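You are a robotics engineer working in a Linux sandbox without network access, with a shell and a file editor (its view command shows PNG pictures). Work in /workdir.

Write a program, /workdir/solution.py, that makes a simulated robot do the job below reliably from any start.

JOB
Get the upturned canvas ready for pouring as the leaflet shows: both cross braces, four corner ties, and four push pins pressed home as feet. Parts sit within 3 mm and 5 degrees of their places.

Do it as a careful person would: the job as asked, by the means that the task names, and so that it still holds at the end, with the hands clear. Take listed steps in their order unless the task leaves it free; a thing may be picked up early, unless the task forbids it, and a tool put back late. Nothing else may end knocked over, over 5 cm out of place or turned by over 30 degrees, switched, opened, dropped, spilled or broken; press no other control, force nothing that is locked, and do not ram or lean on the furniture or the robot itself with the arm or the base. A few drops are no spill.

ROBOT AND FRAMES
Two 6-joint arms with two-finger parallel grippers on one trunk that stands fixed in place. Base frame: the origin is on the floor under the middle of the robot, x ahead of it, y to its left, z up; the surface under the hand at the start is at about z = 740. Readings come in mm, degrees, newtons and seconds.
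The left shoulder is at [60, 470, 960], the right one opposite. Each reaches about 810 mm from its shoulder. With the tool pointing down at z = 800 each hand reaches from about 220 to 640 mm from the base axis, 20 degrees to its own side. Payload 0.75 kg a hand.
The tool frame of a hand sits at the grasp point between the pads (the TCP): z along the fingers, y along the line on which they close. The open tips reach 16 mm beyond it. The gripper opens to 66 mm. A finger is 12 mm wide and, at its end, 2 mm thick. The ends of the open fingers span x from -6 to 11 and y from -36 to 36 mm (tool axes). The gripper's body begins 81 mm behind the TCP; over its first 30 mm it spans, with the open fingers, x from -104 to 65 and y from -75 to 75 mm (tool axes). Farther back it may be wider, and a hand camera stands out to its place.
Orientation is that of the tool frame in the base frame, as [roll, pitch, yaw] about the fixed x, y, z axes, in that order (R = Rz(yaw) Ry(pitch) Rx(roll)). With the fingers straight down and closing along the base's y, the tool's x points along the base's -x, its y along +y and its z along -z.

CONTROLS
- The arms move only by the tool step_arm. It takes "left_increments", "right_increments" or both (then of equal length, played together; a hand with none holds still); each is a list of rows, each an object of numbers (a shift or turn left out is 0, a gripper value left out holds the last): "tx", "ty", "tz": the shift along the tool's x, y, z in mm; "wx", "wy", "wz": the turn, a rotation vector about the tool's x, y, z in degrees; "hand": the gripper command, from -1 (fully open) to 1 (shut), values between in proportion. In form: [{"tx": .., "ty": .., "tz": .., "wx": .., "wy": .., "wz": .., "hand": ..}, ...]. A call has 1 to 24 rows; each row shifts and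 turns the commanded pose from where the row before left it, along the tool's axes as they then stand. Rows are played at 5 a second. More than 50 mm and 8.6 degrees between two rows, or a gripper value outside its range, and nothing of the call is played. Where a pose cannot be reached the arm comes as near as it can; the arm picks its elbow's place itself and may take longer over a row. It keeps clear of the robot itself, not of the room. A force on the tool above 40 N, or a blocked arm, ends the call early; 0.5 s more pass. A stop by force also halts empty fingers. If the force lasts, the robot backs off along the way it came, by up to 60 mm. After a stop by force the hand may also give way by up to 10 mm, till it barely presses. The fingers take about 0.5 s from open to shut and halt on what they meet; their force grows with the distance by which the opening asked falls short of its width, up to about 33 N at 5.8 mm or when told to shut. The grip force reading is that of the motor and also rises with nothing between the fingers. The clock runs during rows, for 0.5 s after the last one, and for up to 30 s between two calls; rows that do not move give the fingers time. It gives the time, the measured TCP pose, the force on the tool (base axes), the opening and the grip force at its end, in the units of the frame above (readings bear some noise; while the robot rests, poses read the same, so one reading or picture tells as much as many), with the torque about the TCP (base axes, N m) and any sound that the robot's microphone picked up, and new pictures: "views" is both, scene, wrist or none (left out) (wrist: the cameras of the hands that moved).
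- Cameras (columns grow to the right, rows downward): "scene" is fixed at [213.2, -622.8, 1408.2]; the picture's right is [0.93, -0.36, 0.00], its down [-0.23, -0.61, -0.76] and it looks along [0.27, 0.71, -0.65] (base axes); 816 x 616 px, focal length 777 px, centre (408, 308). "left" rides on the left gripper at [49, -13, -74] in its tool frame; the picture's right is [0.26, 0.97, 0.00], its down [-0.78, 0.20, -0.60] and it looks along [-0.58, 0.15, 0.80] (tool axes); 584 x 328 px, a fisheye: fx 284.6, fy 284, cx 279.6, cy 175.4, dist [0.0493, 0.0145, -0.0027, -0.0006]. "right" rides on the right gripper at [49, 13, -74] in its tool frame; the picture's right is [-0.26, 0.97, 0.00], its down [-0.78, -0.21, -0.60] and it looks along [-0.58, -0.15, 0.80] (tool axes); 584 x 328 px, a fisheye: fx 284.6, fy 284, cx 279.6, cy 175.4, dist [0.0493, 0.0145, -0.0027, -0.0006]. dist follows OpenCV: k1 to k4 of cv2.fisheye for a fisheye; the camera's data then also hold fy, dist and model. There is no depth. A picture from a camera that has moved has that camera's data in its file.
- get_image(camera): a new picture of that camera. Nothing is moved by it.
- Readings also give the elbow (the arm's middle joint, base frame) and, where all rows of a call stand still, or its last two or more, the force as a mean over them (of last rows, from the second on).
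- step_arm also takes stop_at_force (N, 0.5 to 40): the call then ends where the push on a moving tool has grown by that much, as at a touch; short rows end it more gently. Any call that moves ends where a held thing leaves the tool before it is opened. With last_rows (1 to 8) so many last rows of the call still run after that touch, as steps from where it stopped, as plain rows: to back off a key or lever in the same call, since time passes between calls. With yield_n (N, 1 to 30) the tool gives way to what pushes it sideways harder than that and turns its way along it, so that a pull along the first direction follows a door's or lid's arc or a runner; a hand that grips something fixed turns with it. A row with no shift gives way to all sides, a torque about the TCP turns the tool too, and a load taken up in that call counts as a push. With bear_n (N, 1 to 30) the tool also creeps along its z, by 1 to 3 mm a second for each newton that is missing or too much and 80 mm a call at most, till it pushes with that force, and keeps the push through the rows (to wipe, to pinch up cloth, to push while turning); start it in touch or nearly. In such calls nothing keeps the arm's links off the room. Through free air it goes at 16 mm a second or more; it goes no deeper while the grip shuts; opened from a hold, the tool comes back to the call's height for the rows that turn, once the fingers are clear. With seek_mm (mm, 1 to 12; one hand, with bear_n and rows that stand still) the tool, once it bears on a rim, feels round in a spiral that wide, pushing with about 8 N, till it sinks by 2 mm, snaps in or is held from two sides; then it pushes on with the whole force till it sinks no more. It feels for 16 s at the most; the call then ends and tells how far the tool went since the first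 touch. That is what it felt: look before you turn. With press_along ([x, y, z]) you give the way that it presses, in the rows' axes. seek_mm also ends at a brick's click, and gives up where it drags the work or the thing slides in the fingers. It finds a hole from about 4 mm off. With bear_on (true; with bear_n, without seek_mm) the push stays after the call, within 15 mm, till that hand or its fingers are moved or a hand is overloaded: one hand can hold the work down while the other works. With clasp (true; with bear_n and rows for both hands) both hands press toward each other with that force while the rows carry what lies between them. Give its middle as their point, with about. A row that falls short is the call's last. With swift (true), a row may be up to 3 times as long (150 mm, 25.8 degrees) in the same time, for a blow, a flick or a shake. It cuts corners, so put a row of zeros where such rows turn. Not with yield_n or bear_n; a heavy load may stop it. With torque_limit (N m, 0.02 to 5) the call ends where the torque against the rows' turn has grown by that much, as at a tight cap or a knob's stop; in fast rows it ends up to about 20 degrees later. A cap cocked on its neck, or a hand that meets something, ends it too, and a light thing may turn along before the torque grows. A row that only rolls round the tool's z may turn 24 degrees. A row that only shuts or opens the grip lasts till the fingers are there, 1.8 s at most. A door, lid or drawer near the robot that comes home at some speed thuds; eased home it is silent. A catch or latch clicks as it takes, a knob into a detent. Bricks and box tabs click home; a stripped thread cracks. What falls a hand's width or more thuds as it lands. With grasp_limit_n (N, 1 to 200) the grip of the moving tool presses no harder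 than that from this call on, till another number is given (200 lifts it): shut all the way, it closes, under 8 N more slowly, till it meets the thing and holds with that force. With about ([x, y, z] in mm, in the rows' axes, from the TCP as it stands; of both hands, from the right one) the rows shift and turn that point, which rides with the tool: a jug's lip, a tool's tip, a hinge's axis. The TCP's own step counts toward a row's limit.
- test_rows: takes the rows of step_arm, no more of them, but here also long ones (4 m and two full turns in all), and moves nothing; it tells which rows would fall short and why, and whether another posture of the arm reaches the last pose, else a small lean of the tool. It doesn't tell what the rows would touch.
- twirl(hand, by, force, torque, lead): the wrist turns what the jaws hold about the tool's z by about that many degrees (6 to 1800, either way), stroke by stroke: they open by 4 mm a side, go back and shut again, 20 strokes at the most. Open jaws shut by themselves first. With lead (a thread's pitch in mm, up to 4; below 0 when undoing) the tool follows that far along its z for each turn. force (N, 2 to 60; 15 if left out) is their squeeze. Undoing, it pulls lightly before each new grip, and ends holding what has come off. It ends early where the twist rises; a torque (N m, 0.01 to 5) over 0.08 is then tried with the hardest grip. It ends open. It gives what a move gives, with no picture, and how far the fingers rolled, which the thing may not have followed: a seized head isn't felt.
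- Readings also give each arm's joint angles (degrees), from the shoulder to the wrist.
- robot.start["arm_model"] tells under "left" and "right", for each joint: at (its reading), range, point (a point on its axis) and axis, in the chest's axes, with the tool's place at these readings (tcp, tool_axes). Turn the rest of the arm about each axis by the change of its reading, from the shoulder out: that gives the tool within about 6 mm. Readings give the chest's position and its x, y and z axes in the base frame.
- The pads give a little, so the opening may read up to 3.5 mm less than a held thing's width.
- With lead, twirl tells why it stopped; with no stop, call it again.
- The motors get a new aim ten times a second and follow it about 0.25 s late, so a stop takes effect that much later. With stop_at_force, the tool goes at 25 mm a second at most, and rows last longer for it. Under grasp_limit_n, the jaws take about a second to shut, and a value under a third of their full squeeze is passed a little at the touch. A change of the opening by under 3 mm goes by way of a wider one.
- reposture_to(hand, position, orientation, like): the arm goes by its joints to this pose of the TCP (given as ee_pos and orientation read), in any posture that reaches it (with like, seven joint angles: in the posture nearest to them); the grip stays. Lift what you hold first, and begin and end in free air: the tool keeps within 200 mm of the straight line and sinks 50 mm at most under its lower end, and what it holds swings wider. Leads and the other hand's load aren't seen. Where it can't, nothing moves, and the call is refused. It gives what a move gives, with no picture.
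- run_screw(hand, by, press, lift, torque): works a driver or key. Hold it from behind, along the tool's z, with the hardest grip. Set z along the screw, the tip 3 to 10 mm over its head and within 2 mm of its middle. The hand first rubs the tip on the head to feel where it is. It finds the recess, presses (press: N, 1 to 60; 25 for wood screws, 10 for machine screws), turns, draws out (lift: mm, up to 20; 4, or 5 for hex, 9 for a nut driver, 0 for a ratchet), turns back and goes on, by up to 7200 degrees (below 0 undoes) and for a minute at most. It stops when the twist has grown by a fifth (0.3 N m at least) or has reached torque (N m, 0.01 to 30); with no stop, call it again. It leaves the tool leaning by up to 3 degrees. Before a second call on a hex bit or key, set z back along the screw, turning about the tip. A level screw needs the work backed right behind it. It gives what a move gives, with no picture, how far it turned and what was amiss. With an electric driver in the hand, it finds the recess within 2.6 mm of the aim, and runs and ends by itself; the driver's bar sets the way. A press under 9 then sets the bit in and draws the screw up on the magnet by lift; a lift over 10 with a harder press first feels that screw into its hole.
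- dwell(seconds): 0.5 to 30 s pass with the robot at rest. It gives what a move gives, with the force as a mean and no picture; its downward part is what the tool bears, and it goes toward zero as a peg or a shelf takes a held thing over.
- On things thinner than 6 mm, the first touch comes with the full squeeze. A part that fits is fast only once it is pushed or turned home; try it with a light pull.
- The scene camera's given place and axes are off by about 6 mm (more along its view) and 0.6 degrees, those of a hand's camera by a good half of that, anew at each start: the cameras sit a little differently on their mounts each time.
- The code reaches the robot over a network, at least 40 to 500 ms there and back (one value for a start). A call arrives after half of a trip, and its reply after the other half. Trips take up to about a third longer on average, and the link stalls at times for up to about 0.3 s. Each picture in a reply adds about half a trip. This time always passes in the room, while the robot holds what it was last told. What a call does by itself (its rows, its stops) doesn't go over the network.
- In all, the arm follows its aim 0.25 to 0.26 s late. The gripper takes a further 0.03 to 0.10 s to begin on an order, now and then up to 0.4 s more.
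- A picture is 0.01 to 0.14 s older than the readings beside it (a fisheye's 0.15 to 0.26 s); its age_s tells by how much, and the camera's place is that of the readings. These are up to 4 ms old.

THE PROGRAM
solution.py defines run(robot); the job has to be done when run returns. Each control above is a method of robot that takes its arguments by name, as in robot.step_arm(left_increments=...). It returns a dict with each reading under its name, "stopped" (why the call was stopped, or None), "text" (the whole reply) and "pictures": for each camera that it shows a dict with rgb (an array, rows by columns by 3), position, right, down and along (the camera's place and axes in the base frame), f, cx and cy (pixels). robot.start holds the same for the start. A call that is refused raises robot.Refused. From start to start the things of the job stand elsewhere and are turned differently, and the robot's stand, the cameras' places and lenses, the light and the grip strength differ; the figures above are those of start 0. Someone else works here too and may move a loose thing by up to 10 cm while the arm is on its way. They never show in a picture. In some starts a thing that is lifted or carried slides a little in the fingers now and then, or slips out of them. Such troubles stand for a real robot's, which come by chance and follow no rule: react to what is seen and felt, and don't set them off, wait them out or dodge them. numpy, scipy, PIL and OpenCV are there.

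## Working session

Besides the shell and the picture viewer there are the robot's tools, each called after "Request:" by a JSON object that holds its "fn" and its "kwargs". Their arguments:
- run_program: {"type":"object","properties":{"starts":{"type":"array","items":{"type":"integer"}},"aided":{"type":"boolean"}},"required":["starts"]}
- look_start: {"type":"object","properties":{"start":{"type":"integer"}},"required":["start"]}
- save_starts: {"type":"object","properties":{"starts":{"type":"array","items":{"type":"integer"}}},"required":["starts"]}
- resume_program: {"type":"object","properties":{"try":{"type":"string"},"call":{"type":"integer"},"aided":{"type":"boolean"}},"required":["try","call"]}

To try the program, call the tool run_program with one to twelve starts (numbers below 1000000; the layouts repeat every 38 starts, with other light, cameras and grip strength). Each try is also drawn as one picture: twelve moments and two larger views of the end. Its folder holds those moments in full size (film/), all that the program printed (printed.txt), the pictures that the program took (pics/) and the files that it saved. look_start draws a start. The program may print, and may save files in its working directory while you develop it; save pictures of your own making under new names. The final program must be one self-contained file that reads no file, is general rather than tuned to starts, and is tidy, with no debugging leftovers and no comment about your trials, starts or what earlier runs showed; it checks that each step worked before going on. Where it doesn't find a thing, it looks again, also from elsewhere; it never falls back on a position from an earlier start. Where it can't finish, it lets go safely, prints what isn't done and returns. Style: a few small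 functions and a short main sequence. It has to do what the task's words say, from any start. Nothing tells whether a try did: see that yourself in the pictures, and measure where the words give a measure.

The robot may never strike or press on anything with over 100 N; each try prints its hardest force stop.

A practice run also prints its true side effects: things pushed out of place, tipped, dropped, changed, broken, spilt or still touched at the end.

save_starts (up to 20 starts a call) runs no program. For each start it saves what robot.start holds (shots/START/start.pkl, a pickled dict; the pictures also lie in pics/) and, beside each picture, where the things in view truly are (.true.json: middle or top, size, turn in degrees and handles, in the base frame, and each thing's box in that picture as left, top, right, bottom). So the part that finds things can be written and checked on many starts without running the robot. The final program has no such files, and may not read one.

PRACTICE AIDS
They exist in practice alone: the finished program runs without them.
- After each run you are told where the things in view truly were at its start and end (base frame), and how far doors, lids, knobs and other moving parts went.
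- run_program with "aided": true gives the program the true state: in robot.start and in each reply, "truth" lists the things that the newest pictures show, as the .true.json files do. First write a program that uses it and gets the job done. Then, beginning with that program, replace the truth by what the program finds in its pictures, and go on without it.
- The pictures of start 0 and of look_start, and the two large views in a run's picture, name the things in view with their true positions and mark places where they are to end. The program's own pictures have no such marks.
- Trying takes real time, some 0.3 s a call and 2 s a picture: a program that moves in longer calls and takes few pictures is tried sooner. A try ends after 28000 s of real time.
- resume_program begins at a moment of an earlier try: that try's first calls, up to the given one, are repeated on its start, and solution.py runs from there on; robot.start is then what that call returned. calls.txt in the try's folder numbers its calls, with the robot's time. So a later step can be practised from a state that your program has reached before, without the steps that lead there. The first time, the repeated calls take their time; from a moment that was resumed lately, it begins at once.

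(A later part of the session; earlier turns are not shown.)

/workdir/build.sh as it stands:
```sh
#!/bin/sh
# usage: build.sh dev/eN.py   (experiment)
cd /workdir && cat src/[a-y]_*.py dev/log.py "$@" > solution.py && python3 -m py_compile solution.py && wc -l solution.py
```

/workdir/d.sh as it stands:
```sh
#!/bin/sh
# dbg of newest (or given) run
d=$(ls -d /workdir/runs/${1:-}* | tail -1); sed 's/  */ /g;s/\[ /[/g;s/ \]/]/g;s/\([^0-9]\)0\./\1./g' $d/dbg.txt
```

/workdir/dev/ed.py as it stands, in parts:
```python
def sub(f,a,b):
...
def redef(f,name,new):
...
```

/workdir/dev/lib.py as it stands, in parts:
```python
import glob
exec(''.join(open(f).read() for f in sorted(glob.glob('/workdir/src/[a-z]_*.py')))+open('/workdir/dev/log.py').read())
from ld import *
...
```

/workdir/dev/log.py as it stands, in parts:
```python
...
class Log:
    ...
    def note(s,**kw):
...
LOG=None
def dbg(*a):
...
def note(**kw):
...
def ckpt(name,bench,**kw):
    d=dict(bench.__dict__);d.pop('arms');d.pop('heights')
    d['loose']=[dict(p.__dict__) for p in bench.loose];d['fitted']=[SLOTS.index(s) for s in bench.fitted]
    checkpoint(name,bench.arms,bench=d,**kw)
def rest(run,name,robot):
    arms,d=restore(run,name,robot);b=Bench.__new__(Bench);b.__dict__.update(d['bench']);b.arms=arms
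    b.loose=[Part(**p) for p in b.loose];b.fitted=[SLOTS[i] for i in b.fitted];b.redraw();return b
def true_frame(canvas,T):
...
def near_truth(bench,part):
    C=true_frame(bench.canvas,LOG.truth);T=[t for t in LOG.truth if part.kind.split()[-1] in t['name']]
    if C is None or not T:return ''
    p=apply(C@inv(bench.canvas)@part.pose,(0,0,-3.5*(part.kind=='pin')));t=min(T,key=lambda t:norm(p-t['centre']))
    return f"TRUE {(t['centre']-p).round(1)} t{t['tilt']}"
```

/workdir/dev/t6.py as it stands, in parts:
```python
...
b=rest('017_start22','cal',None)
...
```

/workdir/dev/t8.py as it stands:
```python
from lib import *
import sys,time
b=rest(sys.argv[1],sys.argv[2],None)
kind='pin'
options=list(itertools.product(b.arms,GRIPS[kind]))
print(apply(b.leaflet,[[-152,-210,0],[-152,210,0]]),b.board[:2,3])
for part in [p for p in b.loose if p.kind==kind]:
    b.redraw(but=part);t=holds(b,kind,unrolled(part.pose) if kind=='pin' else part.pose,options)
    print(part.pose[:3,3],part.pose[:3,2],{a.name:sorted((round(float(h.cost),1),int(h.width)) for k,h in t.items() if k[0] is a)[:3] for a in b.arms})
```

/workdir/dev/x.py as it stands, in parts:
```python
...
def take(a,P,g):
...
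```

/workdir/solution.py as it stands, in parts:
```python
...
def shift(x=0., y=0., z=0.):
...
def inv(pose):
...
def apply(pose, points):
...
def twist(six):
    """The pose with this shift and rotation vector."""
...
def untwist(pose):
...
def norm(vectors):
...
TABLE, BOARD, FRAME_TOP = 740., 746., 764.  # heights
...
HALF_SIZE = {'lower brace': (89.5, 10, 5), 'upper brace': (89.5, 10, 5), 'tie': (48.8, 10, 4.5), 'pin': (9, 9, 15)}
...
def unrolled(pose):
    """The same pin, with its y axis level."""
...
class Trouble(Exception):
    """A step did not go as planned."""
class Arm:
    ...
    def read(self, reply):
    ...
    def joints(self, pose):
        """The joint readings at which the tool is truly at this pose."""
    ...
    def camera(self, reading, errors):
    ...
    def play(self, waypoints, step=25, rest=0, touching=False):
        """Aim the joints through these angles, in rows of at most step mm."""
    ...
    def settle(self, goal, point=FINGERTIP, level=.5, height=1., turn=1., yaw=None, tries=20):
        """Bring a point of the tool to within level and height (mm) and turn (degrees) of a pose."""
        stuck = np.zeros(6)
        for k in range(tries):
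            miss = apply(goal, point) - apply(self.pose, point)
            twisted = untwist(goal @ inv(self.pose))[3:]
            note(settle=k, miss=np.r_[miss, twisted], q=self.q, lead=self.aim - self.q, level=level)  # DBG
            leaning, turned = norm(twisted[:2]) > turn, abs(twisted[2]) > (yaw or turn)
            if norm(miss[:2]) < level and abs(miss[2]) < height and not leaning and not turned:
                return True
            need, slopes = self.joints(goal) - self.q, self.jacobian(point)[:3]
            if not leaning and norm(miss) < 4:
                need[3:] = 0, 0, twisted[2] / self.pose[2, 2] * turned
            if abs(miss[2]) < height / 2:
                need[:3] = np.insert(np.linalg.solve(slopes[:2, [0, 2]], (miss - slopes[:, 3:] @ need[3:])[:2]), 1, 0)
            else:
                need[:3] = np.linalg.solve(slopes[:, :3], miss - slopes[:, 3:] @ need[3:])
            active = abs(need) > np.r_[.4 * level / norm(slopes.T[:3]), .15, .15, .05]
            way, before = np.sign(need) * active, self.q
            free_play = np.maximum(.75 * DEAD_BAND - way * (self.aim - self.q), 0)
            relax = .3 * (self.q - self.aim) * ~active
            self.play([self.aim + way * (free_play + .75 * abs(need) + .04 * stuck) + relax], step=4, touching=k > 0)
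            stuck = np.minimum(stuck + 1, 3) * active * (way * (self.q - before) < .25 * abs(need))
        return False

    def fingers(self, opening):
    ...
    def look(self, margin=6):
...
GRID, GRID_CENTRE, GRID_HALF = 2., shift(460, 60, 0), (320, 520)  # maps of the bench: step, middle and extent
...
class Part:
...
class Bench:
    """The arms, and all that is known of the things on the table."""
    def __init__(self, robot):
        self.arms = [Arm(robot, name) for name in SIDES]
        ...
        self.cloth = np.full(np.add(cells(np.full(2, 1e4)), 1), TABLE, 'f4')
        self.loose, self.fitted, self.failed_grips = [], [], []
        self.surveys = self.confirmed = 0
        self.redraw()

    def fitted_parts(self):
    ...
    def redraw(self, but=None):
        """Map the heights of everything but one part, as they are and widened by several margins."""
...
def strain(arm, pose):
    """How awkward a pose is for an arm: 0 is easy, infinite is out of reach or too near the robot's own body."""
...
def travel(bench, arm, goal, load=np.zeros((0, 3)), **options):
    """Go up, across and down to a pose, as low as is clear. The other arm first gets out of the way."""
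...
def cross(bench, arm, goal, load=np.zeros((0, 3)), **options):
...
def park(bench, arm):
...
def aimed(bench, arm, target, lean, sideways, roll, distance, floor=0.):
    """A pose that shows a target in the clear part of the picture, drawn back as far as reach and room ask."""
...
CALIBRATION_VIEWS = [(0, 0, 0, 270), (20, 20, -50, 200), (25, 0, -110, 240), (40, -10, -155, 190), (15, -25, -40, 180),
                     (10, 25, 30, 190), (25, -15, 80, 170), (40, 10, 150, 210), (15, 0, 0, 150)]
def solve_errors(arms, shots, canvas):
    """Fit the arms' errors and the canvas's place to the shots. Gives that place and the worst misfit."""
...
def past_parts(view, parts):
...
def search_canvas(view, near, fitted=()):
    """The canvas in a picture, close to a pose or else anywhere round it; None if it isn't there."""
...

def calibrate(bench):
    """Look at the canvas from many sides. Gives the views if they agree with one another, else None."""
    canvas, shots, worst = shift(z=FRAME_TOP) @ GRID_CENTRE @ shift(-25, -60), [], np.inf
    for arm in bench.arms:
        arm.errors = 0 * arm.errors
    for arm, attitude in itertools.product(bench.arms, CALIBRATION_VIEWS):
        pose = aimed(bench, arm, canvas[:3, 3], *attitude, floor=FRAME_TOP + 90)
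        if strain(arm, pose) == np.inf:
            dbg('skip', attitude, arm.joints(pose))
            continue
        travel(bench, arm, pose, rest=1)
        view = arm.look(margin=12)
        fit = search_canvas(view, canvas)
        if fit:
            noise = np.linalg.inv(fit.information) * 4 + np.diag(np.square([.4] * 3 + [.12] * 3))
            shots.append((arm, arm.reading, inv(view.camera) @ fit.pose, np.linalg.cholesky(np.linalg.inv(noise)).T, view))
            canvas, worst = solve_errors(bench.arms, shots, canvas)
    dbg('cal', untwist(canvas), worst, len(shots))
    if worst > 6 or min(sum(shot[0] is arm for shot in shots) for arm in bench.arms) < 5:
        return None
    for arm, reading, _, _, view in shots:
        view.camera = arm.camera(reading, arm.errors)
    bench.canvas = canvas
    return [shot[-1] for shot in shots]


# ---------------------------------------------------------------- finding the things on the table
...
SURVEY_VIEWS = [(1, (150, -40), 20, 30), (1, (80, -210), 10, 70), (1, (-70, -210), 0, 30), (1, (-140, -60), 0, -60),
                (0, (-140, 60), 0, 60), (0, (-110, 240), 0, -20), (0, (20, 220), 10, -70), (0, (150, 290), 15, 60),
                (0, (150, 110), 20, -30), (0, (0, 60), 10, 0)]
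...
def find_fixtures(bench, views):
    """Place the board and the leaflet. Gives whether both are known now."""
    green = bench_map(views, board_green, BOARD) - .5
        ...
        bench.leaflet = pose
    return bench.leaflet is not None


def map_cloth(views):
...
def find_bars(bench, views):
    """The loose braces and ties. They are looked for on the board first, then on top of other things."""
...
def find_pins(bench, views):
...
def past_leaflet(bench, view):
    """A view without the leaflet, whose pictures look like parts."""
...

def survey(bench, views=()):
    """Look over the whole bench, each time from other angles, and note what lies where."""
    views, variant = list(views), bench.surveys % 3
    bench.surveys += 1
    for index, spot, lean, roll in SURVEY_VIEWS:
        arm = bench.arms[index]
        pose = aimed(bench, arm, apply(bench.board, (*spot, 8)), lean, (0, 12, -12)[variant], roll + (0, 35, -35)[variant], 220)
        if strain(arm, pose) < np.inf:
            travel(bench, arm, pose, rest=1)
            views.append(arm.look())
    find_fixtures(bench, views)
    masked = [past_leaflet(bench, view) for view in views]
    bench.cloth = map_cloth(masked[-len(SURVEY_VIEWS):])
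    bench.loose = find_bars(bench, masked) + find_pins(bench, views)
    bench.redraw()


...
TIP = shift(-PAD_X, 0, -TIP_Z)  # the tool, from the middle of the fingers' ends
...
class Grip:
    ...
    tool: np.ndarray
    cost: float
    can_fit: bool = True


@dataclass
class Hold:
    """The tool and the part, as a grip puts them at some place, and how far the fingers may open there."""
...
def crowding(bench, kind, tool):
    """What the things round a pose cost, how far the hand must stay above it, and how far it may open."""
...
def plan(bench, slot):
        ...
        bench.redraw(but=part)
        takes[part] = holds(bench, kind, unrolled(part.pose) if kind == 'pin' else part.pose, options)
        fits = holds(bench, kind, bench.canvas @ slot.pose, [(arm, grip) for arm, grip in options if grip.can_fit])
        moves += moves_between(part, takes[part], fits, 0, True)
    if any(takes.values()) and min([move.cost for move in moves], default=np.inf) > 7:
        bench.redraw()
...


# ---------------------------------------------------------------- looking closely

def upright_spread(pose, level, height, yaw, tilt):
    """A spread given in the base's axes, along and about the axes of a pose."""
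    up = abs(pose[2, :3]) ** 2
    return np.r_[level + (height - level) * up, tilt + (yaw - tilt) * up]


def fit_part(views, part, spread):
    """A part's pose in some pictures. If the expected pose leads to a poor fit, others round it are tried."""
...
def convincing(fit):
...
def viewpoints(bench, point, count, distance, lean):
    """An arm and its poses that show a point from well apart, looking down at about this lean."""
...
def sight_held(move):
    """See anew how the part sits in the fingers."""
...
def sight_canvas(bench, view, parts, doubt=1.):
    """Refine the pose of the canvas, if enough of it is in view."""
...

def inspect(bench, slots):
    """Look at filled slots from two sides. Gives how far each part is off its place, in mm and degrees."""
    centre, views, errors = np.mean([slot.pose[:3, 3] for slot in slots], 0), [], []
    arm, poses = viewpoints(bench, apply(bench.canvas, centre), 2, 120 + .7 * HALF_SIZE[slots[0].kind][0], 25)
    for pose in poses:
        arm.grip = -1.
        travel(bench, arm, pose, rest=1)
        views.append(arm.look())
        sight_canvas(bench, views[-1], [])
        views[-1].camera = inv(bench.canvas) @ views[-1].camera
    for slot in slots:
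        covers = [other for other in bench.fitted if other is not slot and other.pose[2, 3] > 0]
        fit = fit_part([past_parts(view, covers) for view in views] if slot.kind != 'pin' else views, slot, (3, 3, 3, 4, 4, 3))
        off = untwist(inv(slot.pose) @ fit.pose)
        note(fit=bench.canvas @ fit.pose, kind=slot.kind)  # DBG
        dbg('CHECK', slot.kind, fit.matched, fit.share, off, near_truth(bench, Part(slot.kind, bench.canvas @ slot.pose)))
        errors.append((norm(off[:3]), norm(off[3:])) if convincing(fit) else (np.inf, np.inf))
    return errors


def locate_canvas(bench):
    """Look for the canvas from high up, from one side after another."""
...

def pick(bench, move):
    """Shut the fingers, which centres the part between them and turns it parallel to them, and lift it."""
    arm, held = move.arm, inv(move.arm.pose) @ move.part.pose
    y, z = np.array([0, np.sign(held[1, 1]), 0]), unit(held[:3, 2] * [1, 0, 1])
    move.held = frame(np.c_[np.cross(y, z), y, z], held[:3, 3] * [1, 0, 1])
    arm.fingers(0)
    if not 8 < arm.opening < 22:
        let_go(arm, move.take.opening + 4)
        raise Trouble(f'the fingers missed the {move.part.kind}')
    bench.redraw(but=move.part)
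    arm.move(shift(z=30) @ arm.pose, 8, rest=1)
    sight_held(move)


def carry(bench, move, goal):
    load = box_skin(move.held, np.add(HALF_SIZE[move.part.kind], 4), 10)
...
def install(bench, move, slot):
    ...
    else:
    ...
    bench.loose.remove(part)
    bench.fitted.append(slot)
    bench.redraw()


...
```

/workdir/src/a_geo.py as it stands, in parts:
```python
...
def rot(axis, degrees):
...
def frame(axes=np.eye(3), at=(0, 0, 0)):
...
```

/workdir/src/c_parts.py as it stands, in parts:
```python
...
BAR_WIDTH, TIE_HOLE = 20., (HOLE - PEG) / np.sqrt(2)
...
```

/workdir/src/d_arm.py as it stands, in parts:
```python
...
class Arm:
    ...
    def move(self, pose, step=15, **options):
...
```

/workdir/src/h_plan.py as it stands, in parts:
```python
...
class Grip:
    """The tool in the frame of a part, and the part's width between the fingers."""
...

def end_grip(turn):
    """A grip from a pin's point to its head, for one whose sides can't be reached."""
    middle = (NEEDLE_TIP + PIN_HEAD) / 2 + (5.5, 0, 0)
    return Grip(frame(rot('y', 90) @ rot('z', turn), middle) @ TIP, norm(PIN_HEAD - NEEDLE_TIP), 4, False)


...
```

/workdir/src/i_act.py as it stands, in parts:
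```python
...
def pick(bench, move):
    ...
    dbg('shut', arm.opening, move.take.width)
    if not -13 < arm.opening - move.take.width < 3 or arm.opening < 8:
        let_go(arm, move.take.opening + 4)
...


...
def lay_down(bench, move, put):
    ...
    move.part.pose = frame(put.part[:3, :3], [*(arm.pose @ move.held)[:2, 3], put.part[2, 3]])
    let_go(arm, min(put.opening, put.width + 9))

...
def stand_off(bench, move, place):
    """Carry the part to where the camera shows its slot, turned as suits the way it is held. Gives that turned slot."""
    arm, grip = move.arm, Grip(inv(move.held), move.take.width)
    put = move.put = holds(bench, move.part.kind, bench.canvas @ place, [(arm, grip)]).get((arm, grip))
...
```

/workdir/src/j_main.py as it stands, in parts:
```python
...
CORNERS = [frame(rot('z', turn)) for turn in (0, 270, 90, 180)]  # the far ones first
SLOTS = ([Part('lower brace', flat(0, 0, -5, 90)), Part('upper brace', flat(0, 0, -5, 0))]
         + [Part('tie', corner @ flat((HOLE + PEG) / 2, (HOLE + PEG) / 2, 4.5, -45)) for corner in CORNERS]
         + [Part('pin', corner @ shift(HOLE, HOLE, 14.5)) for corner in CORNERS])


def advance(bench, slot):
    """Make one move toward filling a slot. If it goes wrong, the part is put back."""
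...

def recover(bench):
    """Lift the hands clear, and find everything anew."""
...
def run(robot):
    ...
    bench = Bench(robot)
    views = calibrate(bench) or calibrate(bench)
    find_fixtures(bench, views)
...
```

View /workdir/tmp/a.jpg

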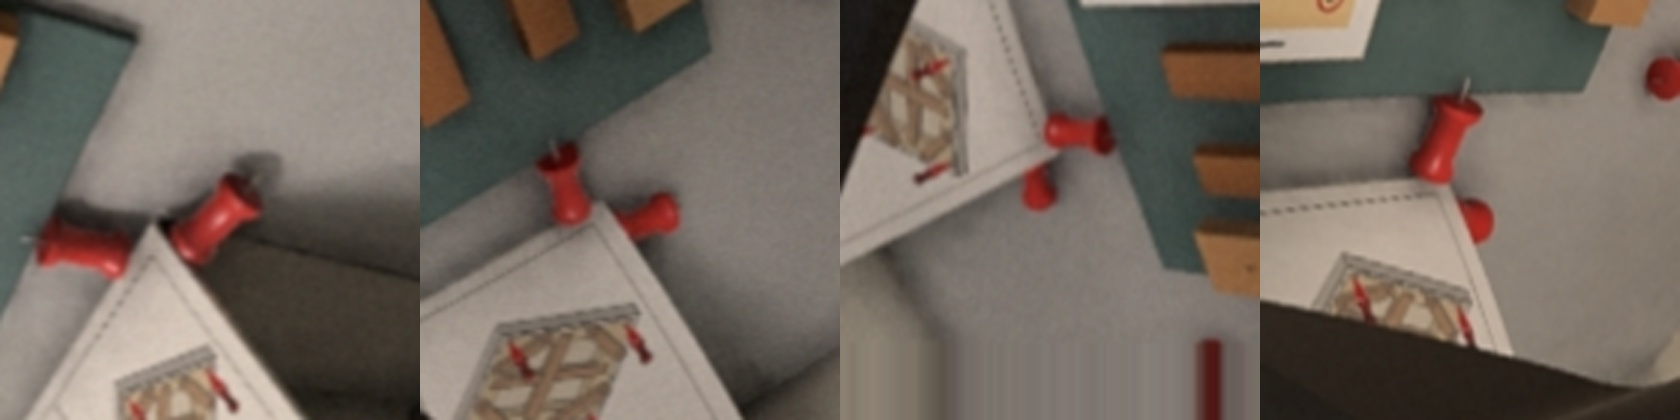

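```bash
cd /workdir/dev && cat > /tmp/e.py <<'E'
from ed import *
redef('h','end_grip','''
def end_grip(turn):
    """A grip on a pin's end faces, just short of its needle, for one whose sides can't be reached."""
    return Grip(frame(rot('y', 90) @ rot('z', turn), (-2, 0, 0)) @ TIP, 29, 8, False)
''')
sub('i','if not -13 < arm.opening - move.take.width < 3 or arm.opening < 8:','if not -10 < arm.opening - move.take.width < 3 + 9 * (move.take.width > BAR_WIDTH):')
E
python3 - < /tmp/e.py; python3 t8.py 023_start7 0_5?; python3 t8.py 023_start6 0_5?;
(OMP_NUM_THREADS=1 python3 t6.py 6 16 18 13 > ../tmp/t6a.txt 2>&1 &) ; OMP_NUM_THREADS=1 python3 t6.py 22 23 25 29 31  > ../tmp/t6b.txt 2>&1;  cat ../tmp/t6a.txt ../tmp/t6b.txt | cut -d' ' -f1,8-; ../d.sh 022_start0 | grep CHECK;  ../d.sh 022_start1 | grep CHECK
```

```text
[[ 603. -224.  740.]
 [ 603.  196.  740.]] [440.   2.]
[628.3  211.01 748.88] [-0.31 -0.94  0.13] {'left': [(13.4, 18), (16.1, 18), (16.8, 18)], 'right': []}
[591.18 183.09 747.13] [ 1.   -0.02 -0.01] {'left': [(1.7, 18), (2.9, 18), (3.0, 18)], 'right': []}
[565.29 333.8  747.41] [-0.08  1.   -0.02] {'left': [(1.1, 18), (1.4, 18), (1.4, 18)], 'right': []}
[276.8  127.16 747.72] [-0.5  -0.87 -0.06] {'left': [(0.2, 18), (0.2, 18), (0.4, 18)], 'right': [(8.1, 18), (9.5, 18), (11.9, 18)]}
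[[ 608.9  -241.47  740.  ]
 [ 612.56  178.52  740.  ]] [442.   0.]
[592.37  80.   746.93] [ 0.31  0.95 -0.03] {'left': [(4.0, 29), (4.2, 29)], 'right': []}
[688.82 276.5  746.63] [ 0.8   0.59 -0.01] {'left': [(4.3, 29), (4.3, 29), (16.5, 18)], 'right': []}
[567.2  290.82 747.45] [-0.89  0.45 -0.04] {'left': [(0.9, 18), (2.8, 18), (4.0, 29)], 'right': []}
[595.54 328.05 747.64] [-0.93  0.36 -0.02] {'left': [(0.1, 18), (0.4, 18), (4.0, 29)], 'right': []}
6: l1/0:6@54>l50/40:0 l1/0:11@72>r50/40:2 l45/20:14@54>l50/40:0 l30/20:15@54>l50/40:0  22s
16: l20/20:0 l37/40:3 l1/0:6@54>l50/40:0 l15/20:18@54>l50/40:0  15s
18: l46/45:2 l1/0:8@54>r45/45:2 r1/0:13@54>r50/40:0 l15/20:18@54>l50/40:1  19s
13: l46/45:1 l1/0:8@54>r45/45:2 l41/50:14 l30/25:19@54>l50/40:1  25s
22: l14/15:7@54>l50/40:0 l45/20:16@54>r45/45:2 l1/0:7@54>l50/40:0 l15/20:15@54>l50/40:1  24s
23: l40/40:2 l1/0:8@54>r55/35:1 l14/15:6@54>l55/35:0 l30/0:15@54>r55/35:1  20s
25: l46/45:2 r43/50:8 r43/50:12 FAIL[[636.0, 50.0, 749.0]]  18s
29: l41/50:5 l1/0:8@54>r45/45:2 l1/0:7@54>l50/40:0 l15/20:16@54>l50/40:1  17s
31: l20/20:0 l30/20:17@72>r55/35:2 l1/20:14@54>l50/40:0 l15/20:20@54>l50/40:0  19s
92 197s CHECK lower brace 187 .92 [.75 -.12 -1.8 .3 -.1 -.] TRUE [. 1. 1.] t0
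133 250s CHECK upper brace 181 .93 [2.83 .16 -1.83 1.07 .23 .01] TRUE [. -. 1.] t0
188 317s CHECK upper brace 208 .96 [1.45 -.32 -1.97 -1.96 -.09 -.18] TRUE [-1. . 1.] t0
296 455s CHECK tie 137 .93 [-.1 -.09 .94 2.09 .27 -.26] TRUE [1. -1. .5] t0
337 510s CHECK tie 144 .9 [.4 -.17 .17 -2.16 .26 -.07] TRUE [. -1. .5] t0
377 560s CHECK tie 159 .99 [-.85 .26 .6 -.51 .1 .06] TRUE [-. . .5] t0
419 619s CHECK tie 160 1.0 [-.17 -.47 .49 -.62 .43 .01] TRUE [. 1. .5] t0
489 732s CHECK pin 60 1.0 [-.14 .12 -.01 -.3 -.1 -.] TRUE [. -. -.] t0
568 866s CHECK pin 60 1.0 [.45 -.29 .58 1.01 1.43 .] TRUE [-1. . .] t2
634 983s CHECK pin 62 1.0 [.13 -.04 .75 .48 .83 -.] TRUE [. . .] t0
756 1189s CHECK pin 59 .98 [.49 -.18 1.27 .62 1.26 -.] TRUE [-. . .] t1
225 389s CHECK lower brace 177 .89 [1.38 -.06 -1.71 1.29 -.24 -.06] TRUE [-1. 1. 1.] t0
272 438s CHECK upper brace 172 .9 [4.63 -.11 -1.47 2.39 .43 .03] TRUE [. -. 1.] t0
322 500s CHECK upper brace 186 .97 [1.61 -.06 2.68 -.18 2.99 -.23] TRUE [1. -. 1.] t0
369 553s CHECK upper brace 185 .97 [2.23 -.03 2.61 -.27 3.08 -.27] TRUE [-. 1. 1.] t0
507 677s CHECK upper brace 174 .94 [.31 .01 -1.62 -.81 -.13 -.15] TRUE [. . 1.] t180
640 835s CHECK tie 86 .59 [-2.29 -.63 8.05 7.04 .51 .89] TRUE [8.9 -8.8 8.5] t0
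713 905s CHECK tie 127 .88 [.43 -.07 .12 2.08 .19 .51] TRUE [.9 -.8 .5] t0
747 948s CHECK tie 135 .92 [-.07 -.31 .31 -1.66 -.07 -.21] TRUE [.2 .1 .5] t0
790 995s CHECK tie 151 .94 [.58 .08 .41 -3.51 .9 -.32] TRUE [-.2 -.1 .5] t0
823 1035s CHECK tie 154 .96 [.32 .14 .23 -.86 .15 .12] TRUE [-.9 -.2 .5] t0
963 1249s CHECK pin 66 .97 [-.24 .4 1.39 -.94 -.88 -.01] TRUE [1. -1. 1.] t1
1010 1318s CHECK pin 64 1.0 [.29 .07 .38 -.22 .8 .] TRUE [. . .] t0
1163 1526s CHECK pin 59 .98 [-.01 .01 -.01 .13 .42 -.] TRUE [. 1. .] t0
1289 1676s CHECK pin 54 1.0 [-.05 .18 .25 -1.49 .91 -.] TRUE [. 1. 1.] t1
```

```bash
cd /workdir/dev && cat > /tmp/e.py <<'E'
from ed import *
sub('h','''    cost: float
    tool: np.ndarray
    part: np.ndarray
    width: float
''','''    cost: float
    grip: Grip
    tool: np.ndarray
    part: np.ndarray
''')
redef('h','holds','''
def holds(bench, kind, pose, options, rolls=range(0, 360, 15), skews=(0,)):
    """For each arm and grip among the options, the best way to hold a part in this pose, where there is one."""
    best = {}
    for skew, roll, (arm, grip) in itertools.product(skews, rolls if kind == 'pin' else (0, 180), options):
        turned, limit = pose @ frame(rot('z', roll)), best[arm, grip].cost if (arm, grip) in best else np.inf
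        tool = frame(rot('z', skew) @ turned[:3, :3], turned[:3, 3]) @ grip.tool
        if tool[2, 2] > -.55 or abs(tool[2, 1]) > .55:
            continue
        cost = strain(arm, tool, grip.width + 15) + grip.cost / 2 + 12 * tool[2, 1] ** 2 + abs(skew) / 4
        cost += sum(5 * np.exp(-(norm(untwist(inv(tool) @ failed)) / 18) ** 2) for failed in bench.failed_grips)
        if cost < limit:
            extra, lift, opening = crowding(bench, tool, grip.width + abs(skew) // 4)
            if cost + extra < limit:
                best[arm, grip] = Hold(cost + extra, grip, shift(z=lift) @ tool, turned, opening)
    return best


def ways_to_take(bench, part, options):
    """The holds on a loose part. An awkward pin may be taken askew, as it turns when the fingers shut."""
    pose = unrolled(part.pose) if part.kind == 'pin' else part.pose
    ways = holds(bench, part.kind, pose, options)
    if part.kind == 'pin' and least_cost(ways.values()) > 7:
        return holds(bench, part.kind, pose, options, range(0, 360, 10), (0, -14, 14))
    return ways


def least_cost(choices):
    return min((choice.cost for choice in choices), default=np.inf)
''')
sub('h',"holds(bench, kind, unrolled(part.pose) if kind == 'pin' else part.pose, options)","ways_to_take(bench, part, options)")
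sub('h',"min([move.cost for move in moves], default=np.inf)","least_cost(moves)")
sub('i','Grip(inv(move.held), move.take.width)','Grip(inv(move.held), move.take.grip.width)')
sub('i','put.width + 9','put.grip.width + 9')
redef('i','pick','''
def pick(bench, move):
    """Shut the fingers, which centres the part between them and turns it parallel to them, and lift it."""
    arm, held, grip = move.arm, inv(move.arm.pose) @ move.part.pose, move.take.grip
    turn = np.degrees(np.cross(held[:3, :3] @ grip.tool[:3, 1], (0, 1, 0)))
    move.held = twist([held[0, 3], 0, held[2, 3], *turn]) @ frame(held[:3, :3])
    arm.fingers(0)
    dbg('shut', arm.opening, grip.width)
    if not -10 < arm.opening - grip.width < (4 if grip.can_fit else 11):
        let_go(arm, move.take.opening + 4)
        raise Trouble(f'the fingers missed the {move.part.kind}')
    bench.redraw(but=move.part)
    arm.move(shift(z=30) @ arm.pose, 8, rest=1)
    sight_held(move)
''')
redef('i','inspect','''
def inspect(bench, slots):
    """Look at filled slots from two sides. Gives those whose part is not in its place."""
    centre, views, faulty = np.mean([slot.pose[:3, 3] for slot in slots], 0), [], []
    arm, poses = viewpoints(bench, apply(bench.canvas, centre), 2, 120 + .7 * HALF_SIZE[slots[-1].kind][0], 25)
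    for pose in poses:
        arm.grip = -1.
        travel(bench, arm, pose, rest=1)
        views.append(arm.look())
        sight_canvas(bench, views[-1], [])
        views[-1].camera = inv(bench.canvas) @ views[-1].camera
    for slot in slots:
        covers = [other for other in bench.fitted if other.pose[2, 3] > slot.pose[2, 3]]
        fit = fit_part([past_parts(view, covers) for view in views], slot, (3, 3, 3, 4 if slot.kind == 'pin' else .2, 4, 3))
        off = untwist(inv(slot.pose) @ fit.pose)
        note(fit=bench.canvas @ fit.pose, kind=slot.kind)  # DBG
        dbg('CHECK' if slot is slots[-1] else 'recheck', slot.kind, fit.matched, fit.share, off, near_truth(bench, Part(slot.kind, bench.canvas @ slot.pose)))
        if not convincing(fit) or (abs(off) > LEEWAY[slot.kind.split()[-1]]).any():
            faulty.append(slot)
    return faulty
''')
sub('i','''# ---------------------------------------------------------------- looking closely

''','''# ---------------------------------------------------------------- looking closely

# How far a fitted part may be seen off its place, along and about its own axes.
LEEWAY = {'brace': (3, 2, 2, 5, 1.5, 3), 'tie': (3, 3, 2.5, 5, 3, 4), 'pin': (3.5, 3.5, 3.5, 9, 9, 180)}


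''')
redef('f','calibrate','''
def calibrate(bench):
    """Look at the canvas from many sides, to place it and to learn the arms' errors. Gives the views."""
    canvas, shots, worst = shift(z=FRAME_TOP) @ GRID_CENTRE @ shift(-25, -60), [], np.inf
    for arm in bench.arms:
        arm.errors = 0 * arm.errors
    for arm, attitude in itertools.product(bench.arms, CALIBRATION_VIEWS + bench.variation() * np.array([0, 5, 12, 20])):
        pose = aimed(bench, arm, canvas[:3, 3], *attitude, floor=FRAME_TOP + 90)
        if strain(arm, pose) == np.inf:
            dbg('skip', attitude, arm.joints(pose))
            continue
        travel(bench, arm, pose, rest=1)
        view = arm.look(margin=12)
        fit = search_canvas(view, canvas)
        if fit:
            noise = np.linalg.inv(fit.information) * 4 + np.diag(np.square([.4] * 3 + [.12] * 3))
            shots.append((arm, arm.reading, inv(view.camera) @ fit.pose, np.linalg.cholesky(np.linalg.inv(noise)).T, view))
            canvas, worst = solve_errors(bench.arms, shots, canvas)
    dbg('cal', untwist(canvas), worst, len(shots))
    if worst > 6 or min(sum(shot[0] is arm for shot in shots) for arm in bench.arms) < 5:
        raise Trouble('the canvas was not seen well enough')
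    for arm, reading, _, _, view in shots:
        view.camera = arm.camera(reading, arm.errors)
    bench.canvas = canvas
    return [shot[-1] for shot in shots]
''')
sub('e','''        self.loose, self.fitted, self.failed_grips = [], [], []
        self.surveys = self.confirmed = 0
        self.redraw()
''','''        self.loose, self.fitted, self.failed_grips, self.troubles = [], [], [], []
        self.surveyed, self.unchecked = False, None
        self.redraw()

    def variation(self):
        """0, 1 or -1: changes with every trouble, so that things are looked for from other angles."""
        return (0, 1, -1)[len(self.troubles) % 3]
''')
sub('g','''    """Place the board and the leaflet. Gives whether both are known now."""''','''    """Place the board and the leaflet."""''')
sub('g','''        return False
    strip,''','''        raise Trouble('the board cannot be found')
    strip,''')
sub('g','''    return bench.leaflet is not None
''','''    if bench.leaflet is None:
        raise Trouble('the leaflet cannot be found')
    bench.redraw()
''')
redef('g','survey','''
def survey(bench, views=()):
    """Look over the whole bench and note what lies where."""
    views = list(views)
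    for index, spot, lean, roll in SURVEY_VIEWS:
        arm = bench.arms[index]
        pose = aimed(bench, arm, apply(bench.board, (*spot, 8)), lean, 12 * bench.variation(), roll + 35 * bench.variation(), 220)
        if strain(arm, pose) < np.inf:
            travel(bench, arm, pose, rest=1)
            views.append(arm.look())
    find_fixtures(bench, views)
    masked = [past_leaflet(bench, view) for view in views]
    bench.cloth = map_cloth(masked[-len(SURVEY_VIEWS):])
    bench.loose, bench.surveyed = find_bars(bench, masked) + find_pins(bench, views), True
    bench.redraw()
''')
sub('i','''    bench.fitted.append(slot)
''','''    bench.fitted.append(slot)
    bench.unchecked = slot
''')
s=open('/workdir/src/j_main.py').read()
s=s[:s.index('def recover')]+'''def withdraw(bench):
    """Let go and lift the hands clear."""
    bench.redraw()
    for arm in bench.arms:
        if arm.grip > -1:
            let_go(arm, arm.opening + 8 * (arm.grip == 1), max(5, FRAME_TOP + 90 - arm.pose[2, 3]))
            arm.grip = -1.


def find_everything(bench):
    withdraw(bench)
    if bench.leaflet is None:
        views = calibrate(bench)
        find_fixtures(bench, views)
        survey(bench, views)
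    else:
        locate_canvas(bench)
        survey(bench)


def confirm(bench):
    """Check the part that was fitted last, and its neighbour. One that is not in its place counts as loose again."""
    faulty = inspect(bench, [slot for slot in bench.fitted if norm(slot.pose[:3, 3] - bench.unchecked.pose[:3, 3]) < 50])
    bench.fitted, bench.unchecked = [slot for slot in bench.fitted if slot not in faulty], None
    if faulty:
        raise Trouble(f'the {faulty[0].kind} is not in its place')


def open_slots(bench):
    return [slot for slot in SLOTS if slot not in bench.fitted or slot is bench.unchecked]


def work(bench):
    while open_slots(bench) and len(bench.troubles) < MOST_TROUBLES:
        ckpt(f'{len(bench.fitted)}_{LOG.n}', bench)  # DBG
        try:
            if not bench.surveyed:
                find_everything(bench)
            elif bench.unchecked:
                confirm(bench)
            else:
                advance(bench, open_slots(bench)[0])
        except Trouble as trouble:
            dbg('TROUBLE', trouble)
            bench.troubles.append(str(trouble))
            bench.surveyed = False


def finish(bench):
    with contextlib.suppress(Trouble):
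        withdraw(bench)
        for arm in bench.arms:
            park(bench, arm)
    if open_slots(bench):
        print('Not done:', ', '.join(slot.kind for slot in open_slots(bench)), '- at last,', bench.troubles[-1])
    else:
        print('Both braces, four ties and four pins are in place.')


def run(robot):
    robot = Log(robot)  # DBG
    bench = Bench(robot)
    work(bench)
    finish(bench)


'''
s=s.replace('''for corner in CORNERS])

''','''for corner in CORNERS])
MOST_TROUBLES = 10

''',1)
open('/workdir/src/j_main.py','w').write(s)
redef('i','let_go','''
def let_go(arm, opening, rise=30):
    arm.play([arm.q], touching=True)
    arm.fingers(opening)
    arm.move(shift(z=rise) @ arm.pose, 6, rest=1)
''')
sub('/workdir/dev/log.py',"d['fitted']=[SLOTS.index(s) for s in bench.fitted]","d['fitted']=[SLOTS.index(s) for s in bench.fitted];d['unchecked']=bench.unchecked and SLOTS.index(bench.unchecked)+1")
sub('/workdir/dev/log.py',"b.redraw();return b","b.unchecked=getattr(b,'unchecked',None) and SLOTS[b.unchecked-1];b.redraw();return b")
sub('/workdir/dev/log.py',"t=min(T,key=lambda t:norm(p-t['centre']))","t=min(T,key=lambda t:norm(p-t['centre'])+99*('brace' in part.kind and (t['tilt']>90)!=('upper' in part.kind)))")
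E
python3 - < /tmp/e.py; cd .. && sed -n 1,12p src/j_main.py && ./build.sh && cd dev && OMP_NUM_THREADS=1 python3 t6.py 25 | cut -d' ' -f1,8-; python3 -m pyflakes ../solution.py 2>/dev/null | head
```

```text
# ---------------------------------------------------------------- the job

CORNERS = [frame(rot('z', turn)) for turn in (0, 270, 90, 180)]  # the far ones first
SLOTS = ([Part('lower brace', flat(0, 0, -5, 90)), Part('upper brace', flat(0, 0, -5, 0))]
         + [Part('tie', corner @ flat((HOLE + PEG) / 2, (HOLE + PEG) / 2, 4.5, -45)) for corner in CORNERS]
         + [Part('pin', corner @ shift(HOLE, HOLE, 14.5)) for corner in CORNERS])
MOST_TROUBLES = 10


def advance(bench, slot):
    """Make one move toward filling a slot. If it goes wrong, the part is put back."""
    move = plan(bench, slot)
1622 solution.py
25: l46/45:2 r43/50:8 r43/50:12 FAIL[[636.0, 50.0, 749.0]]  25s
```

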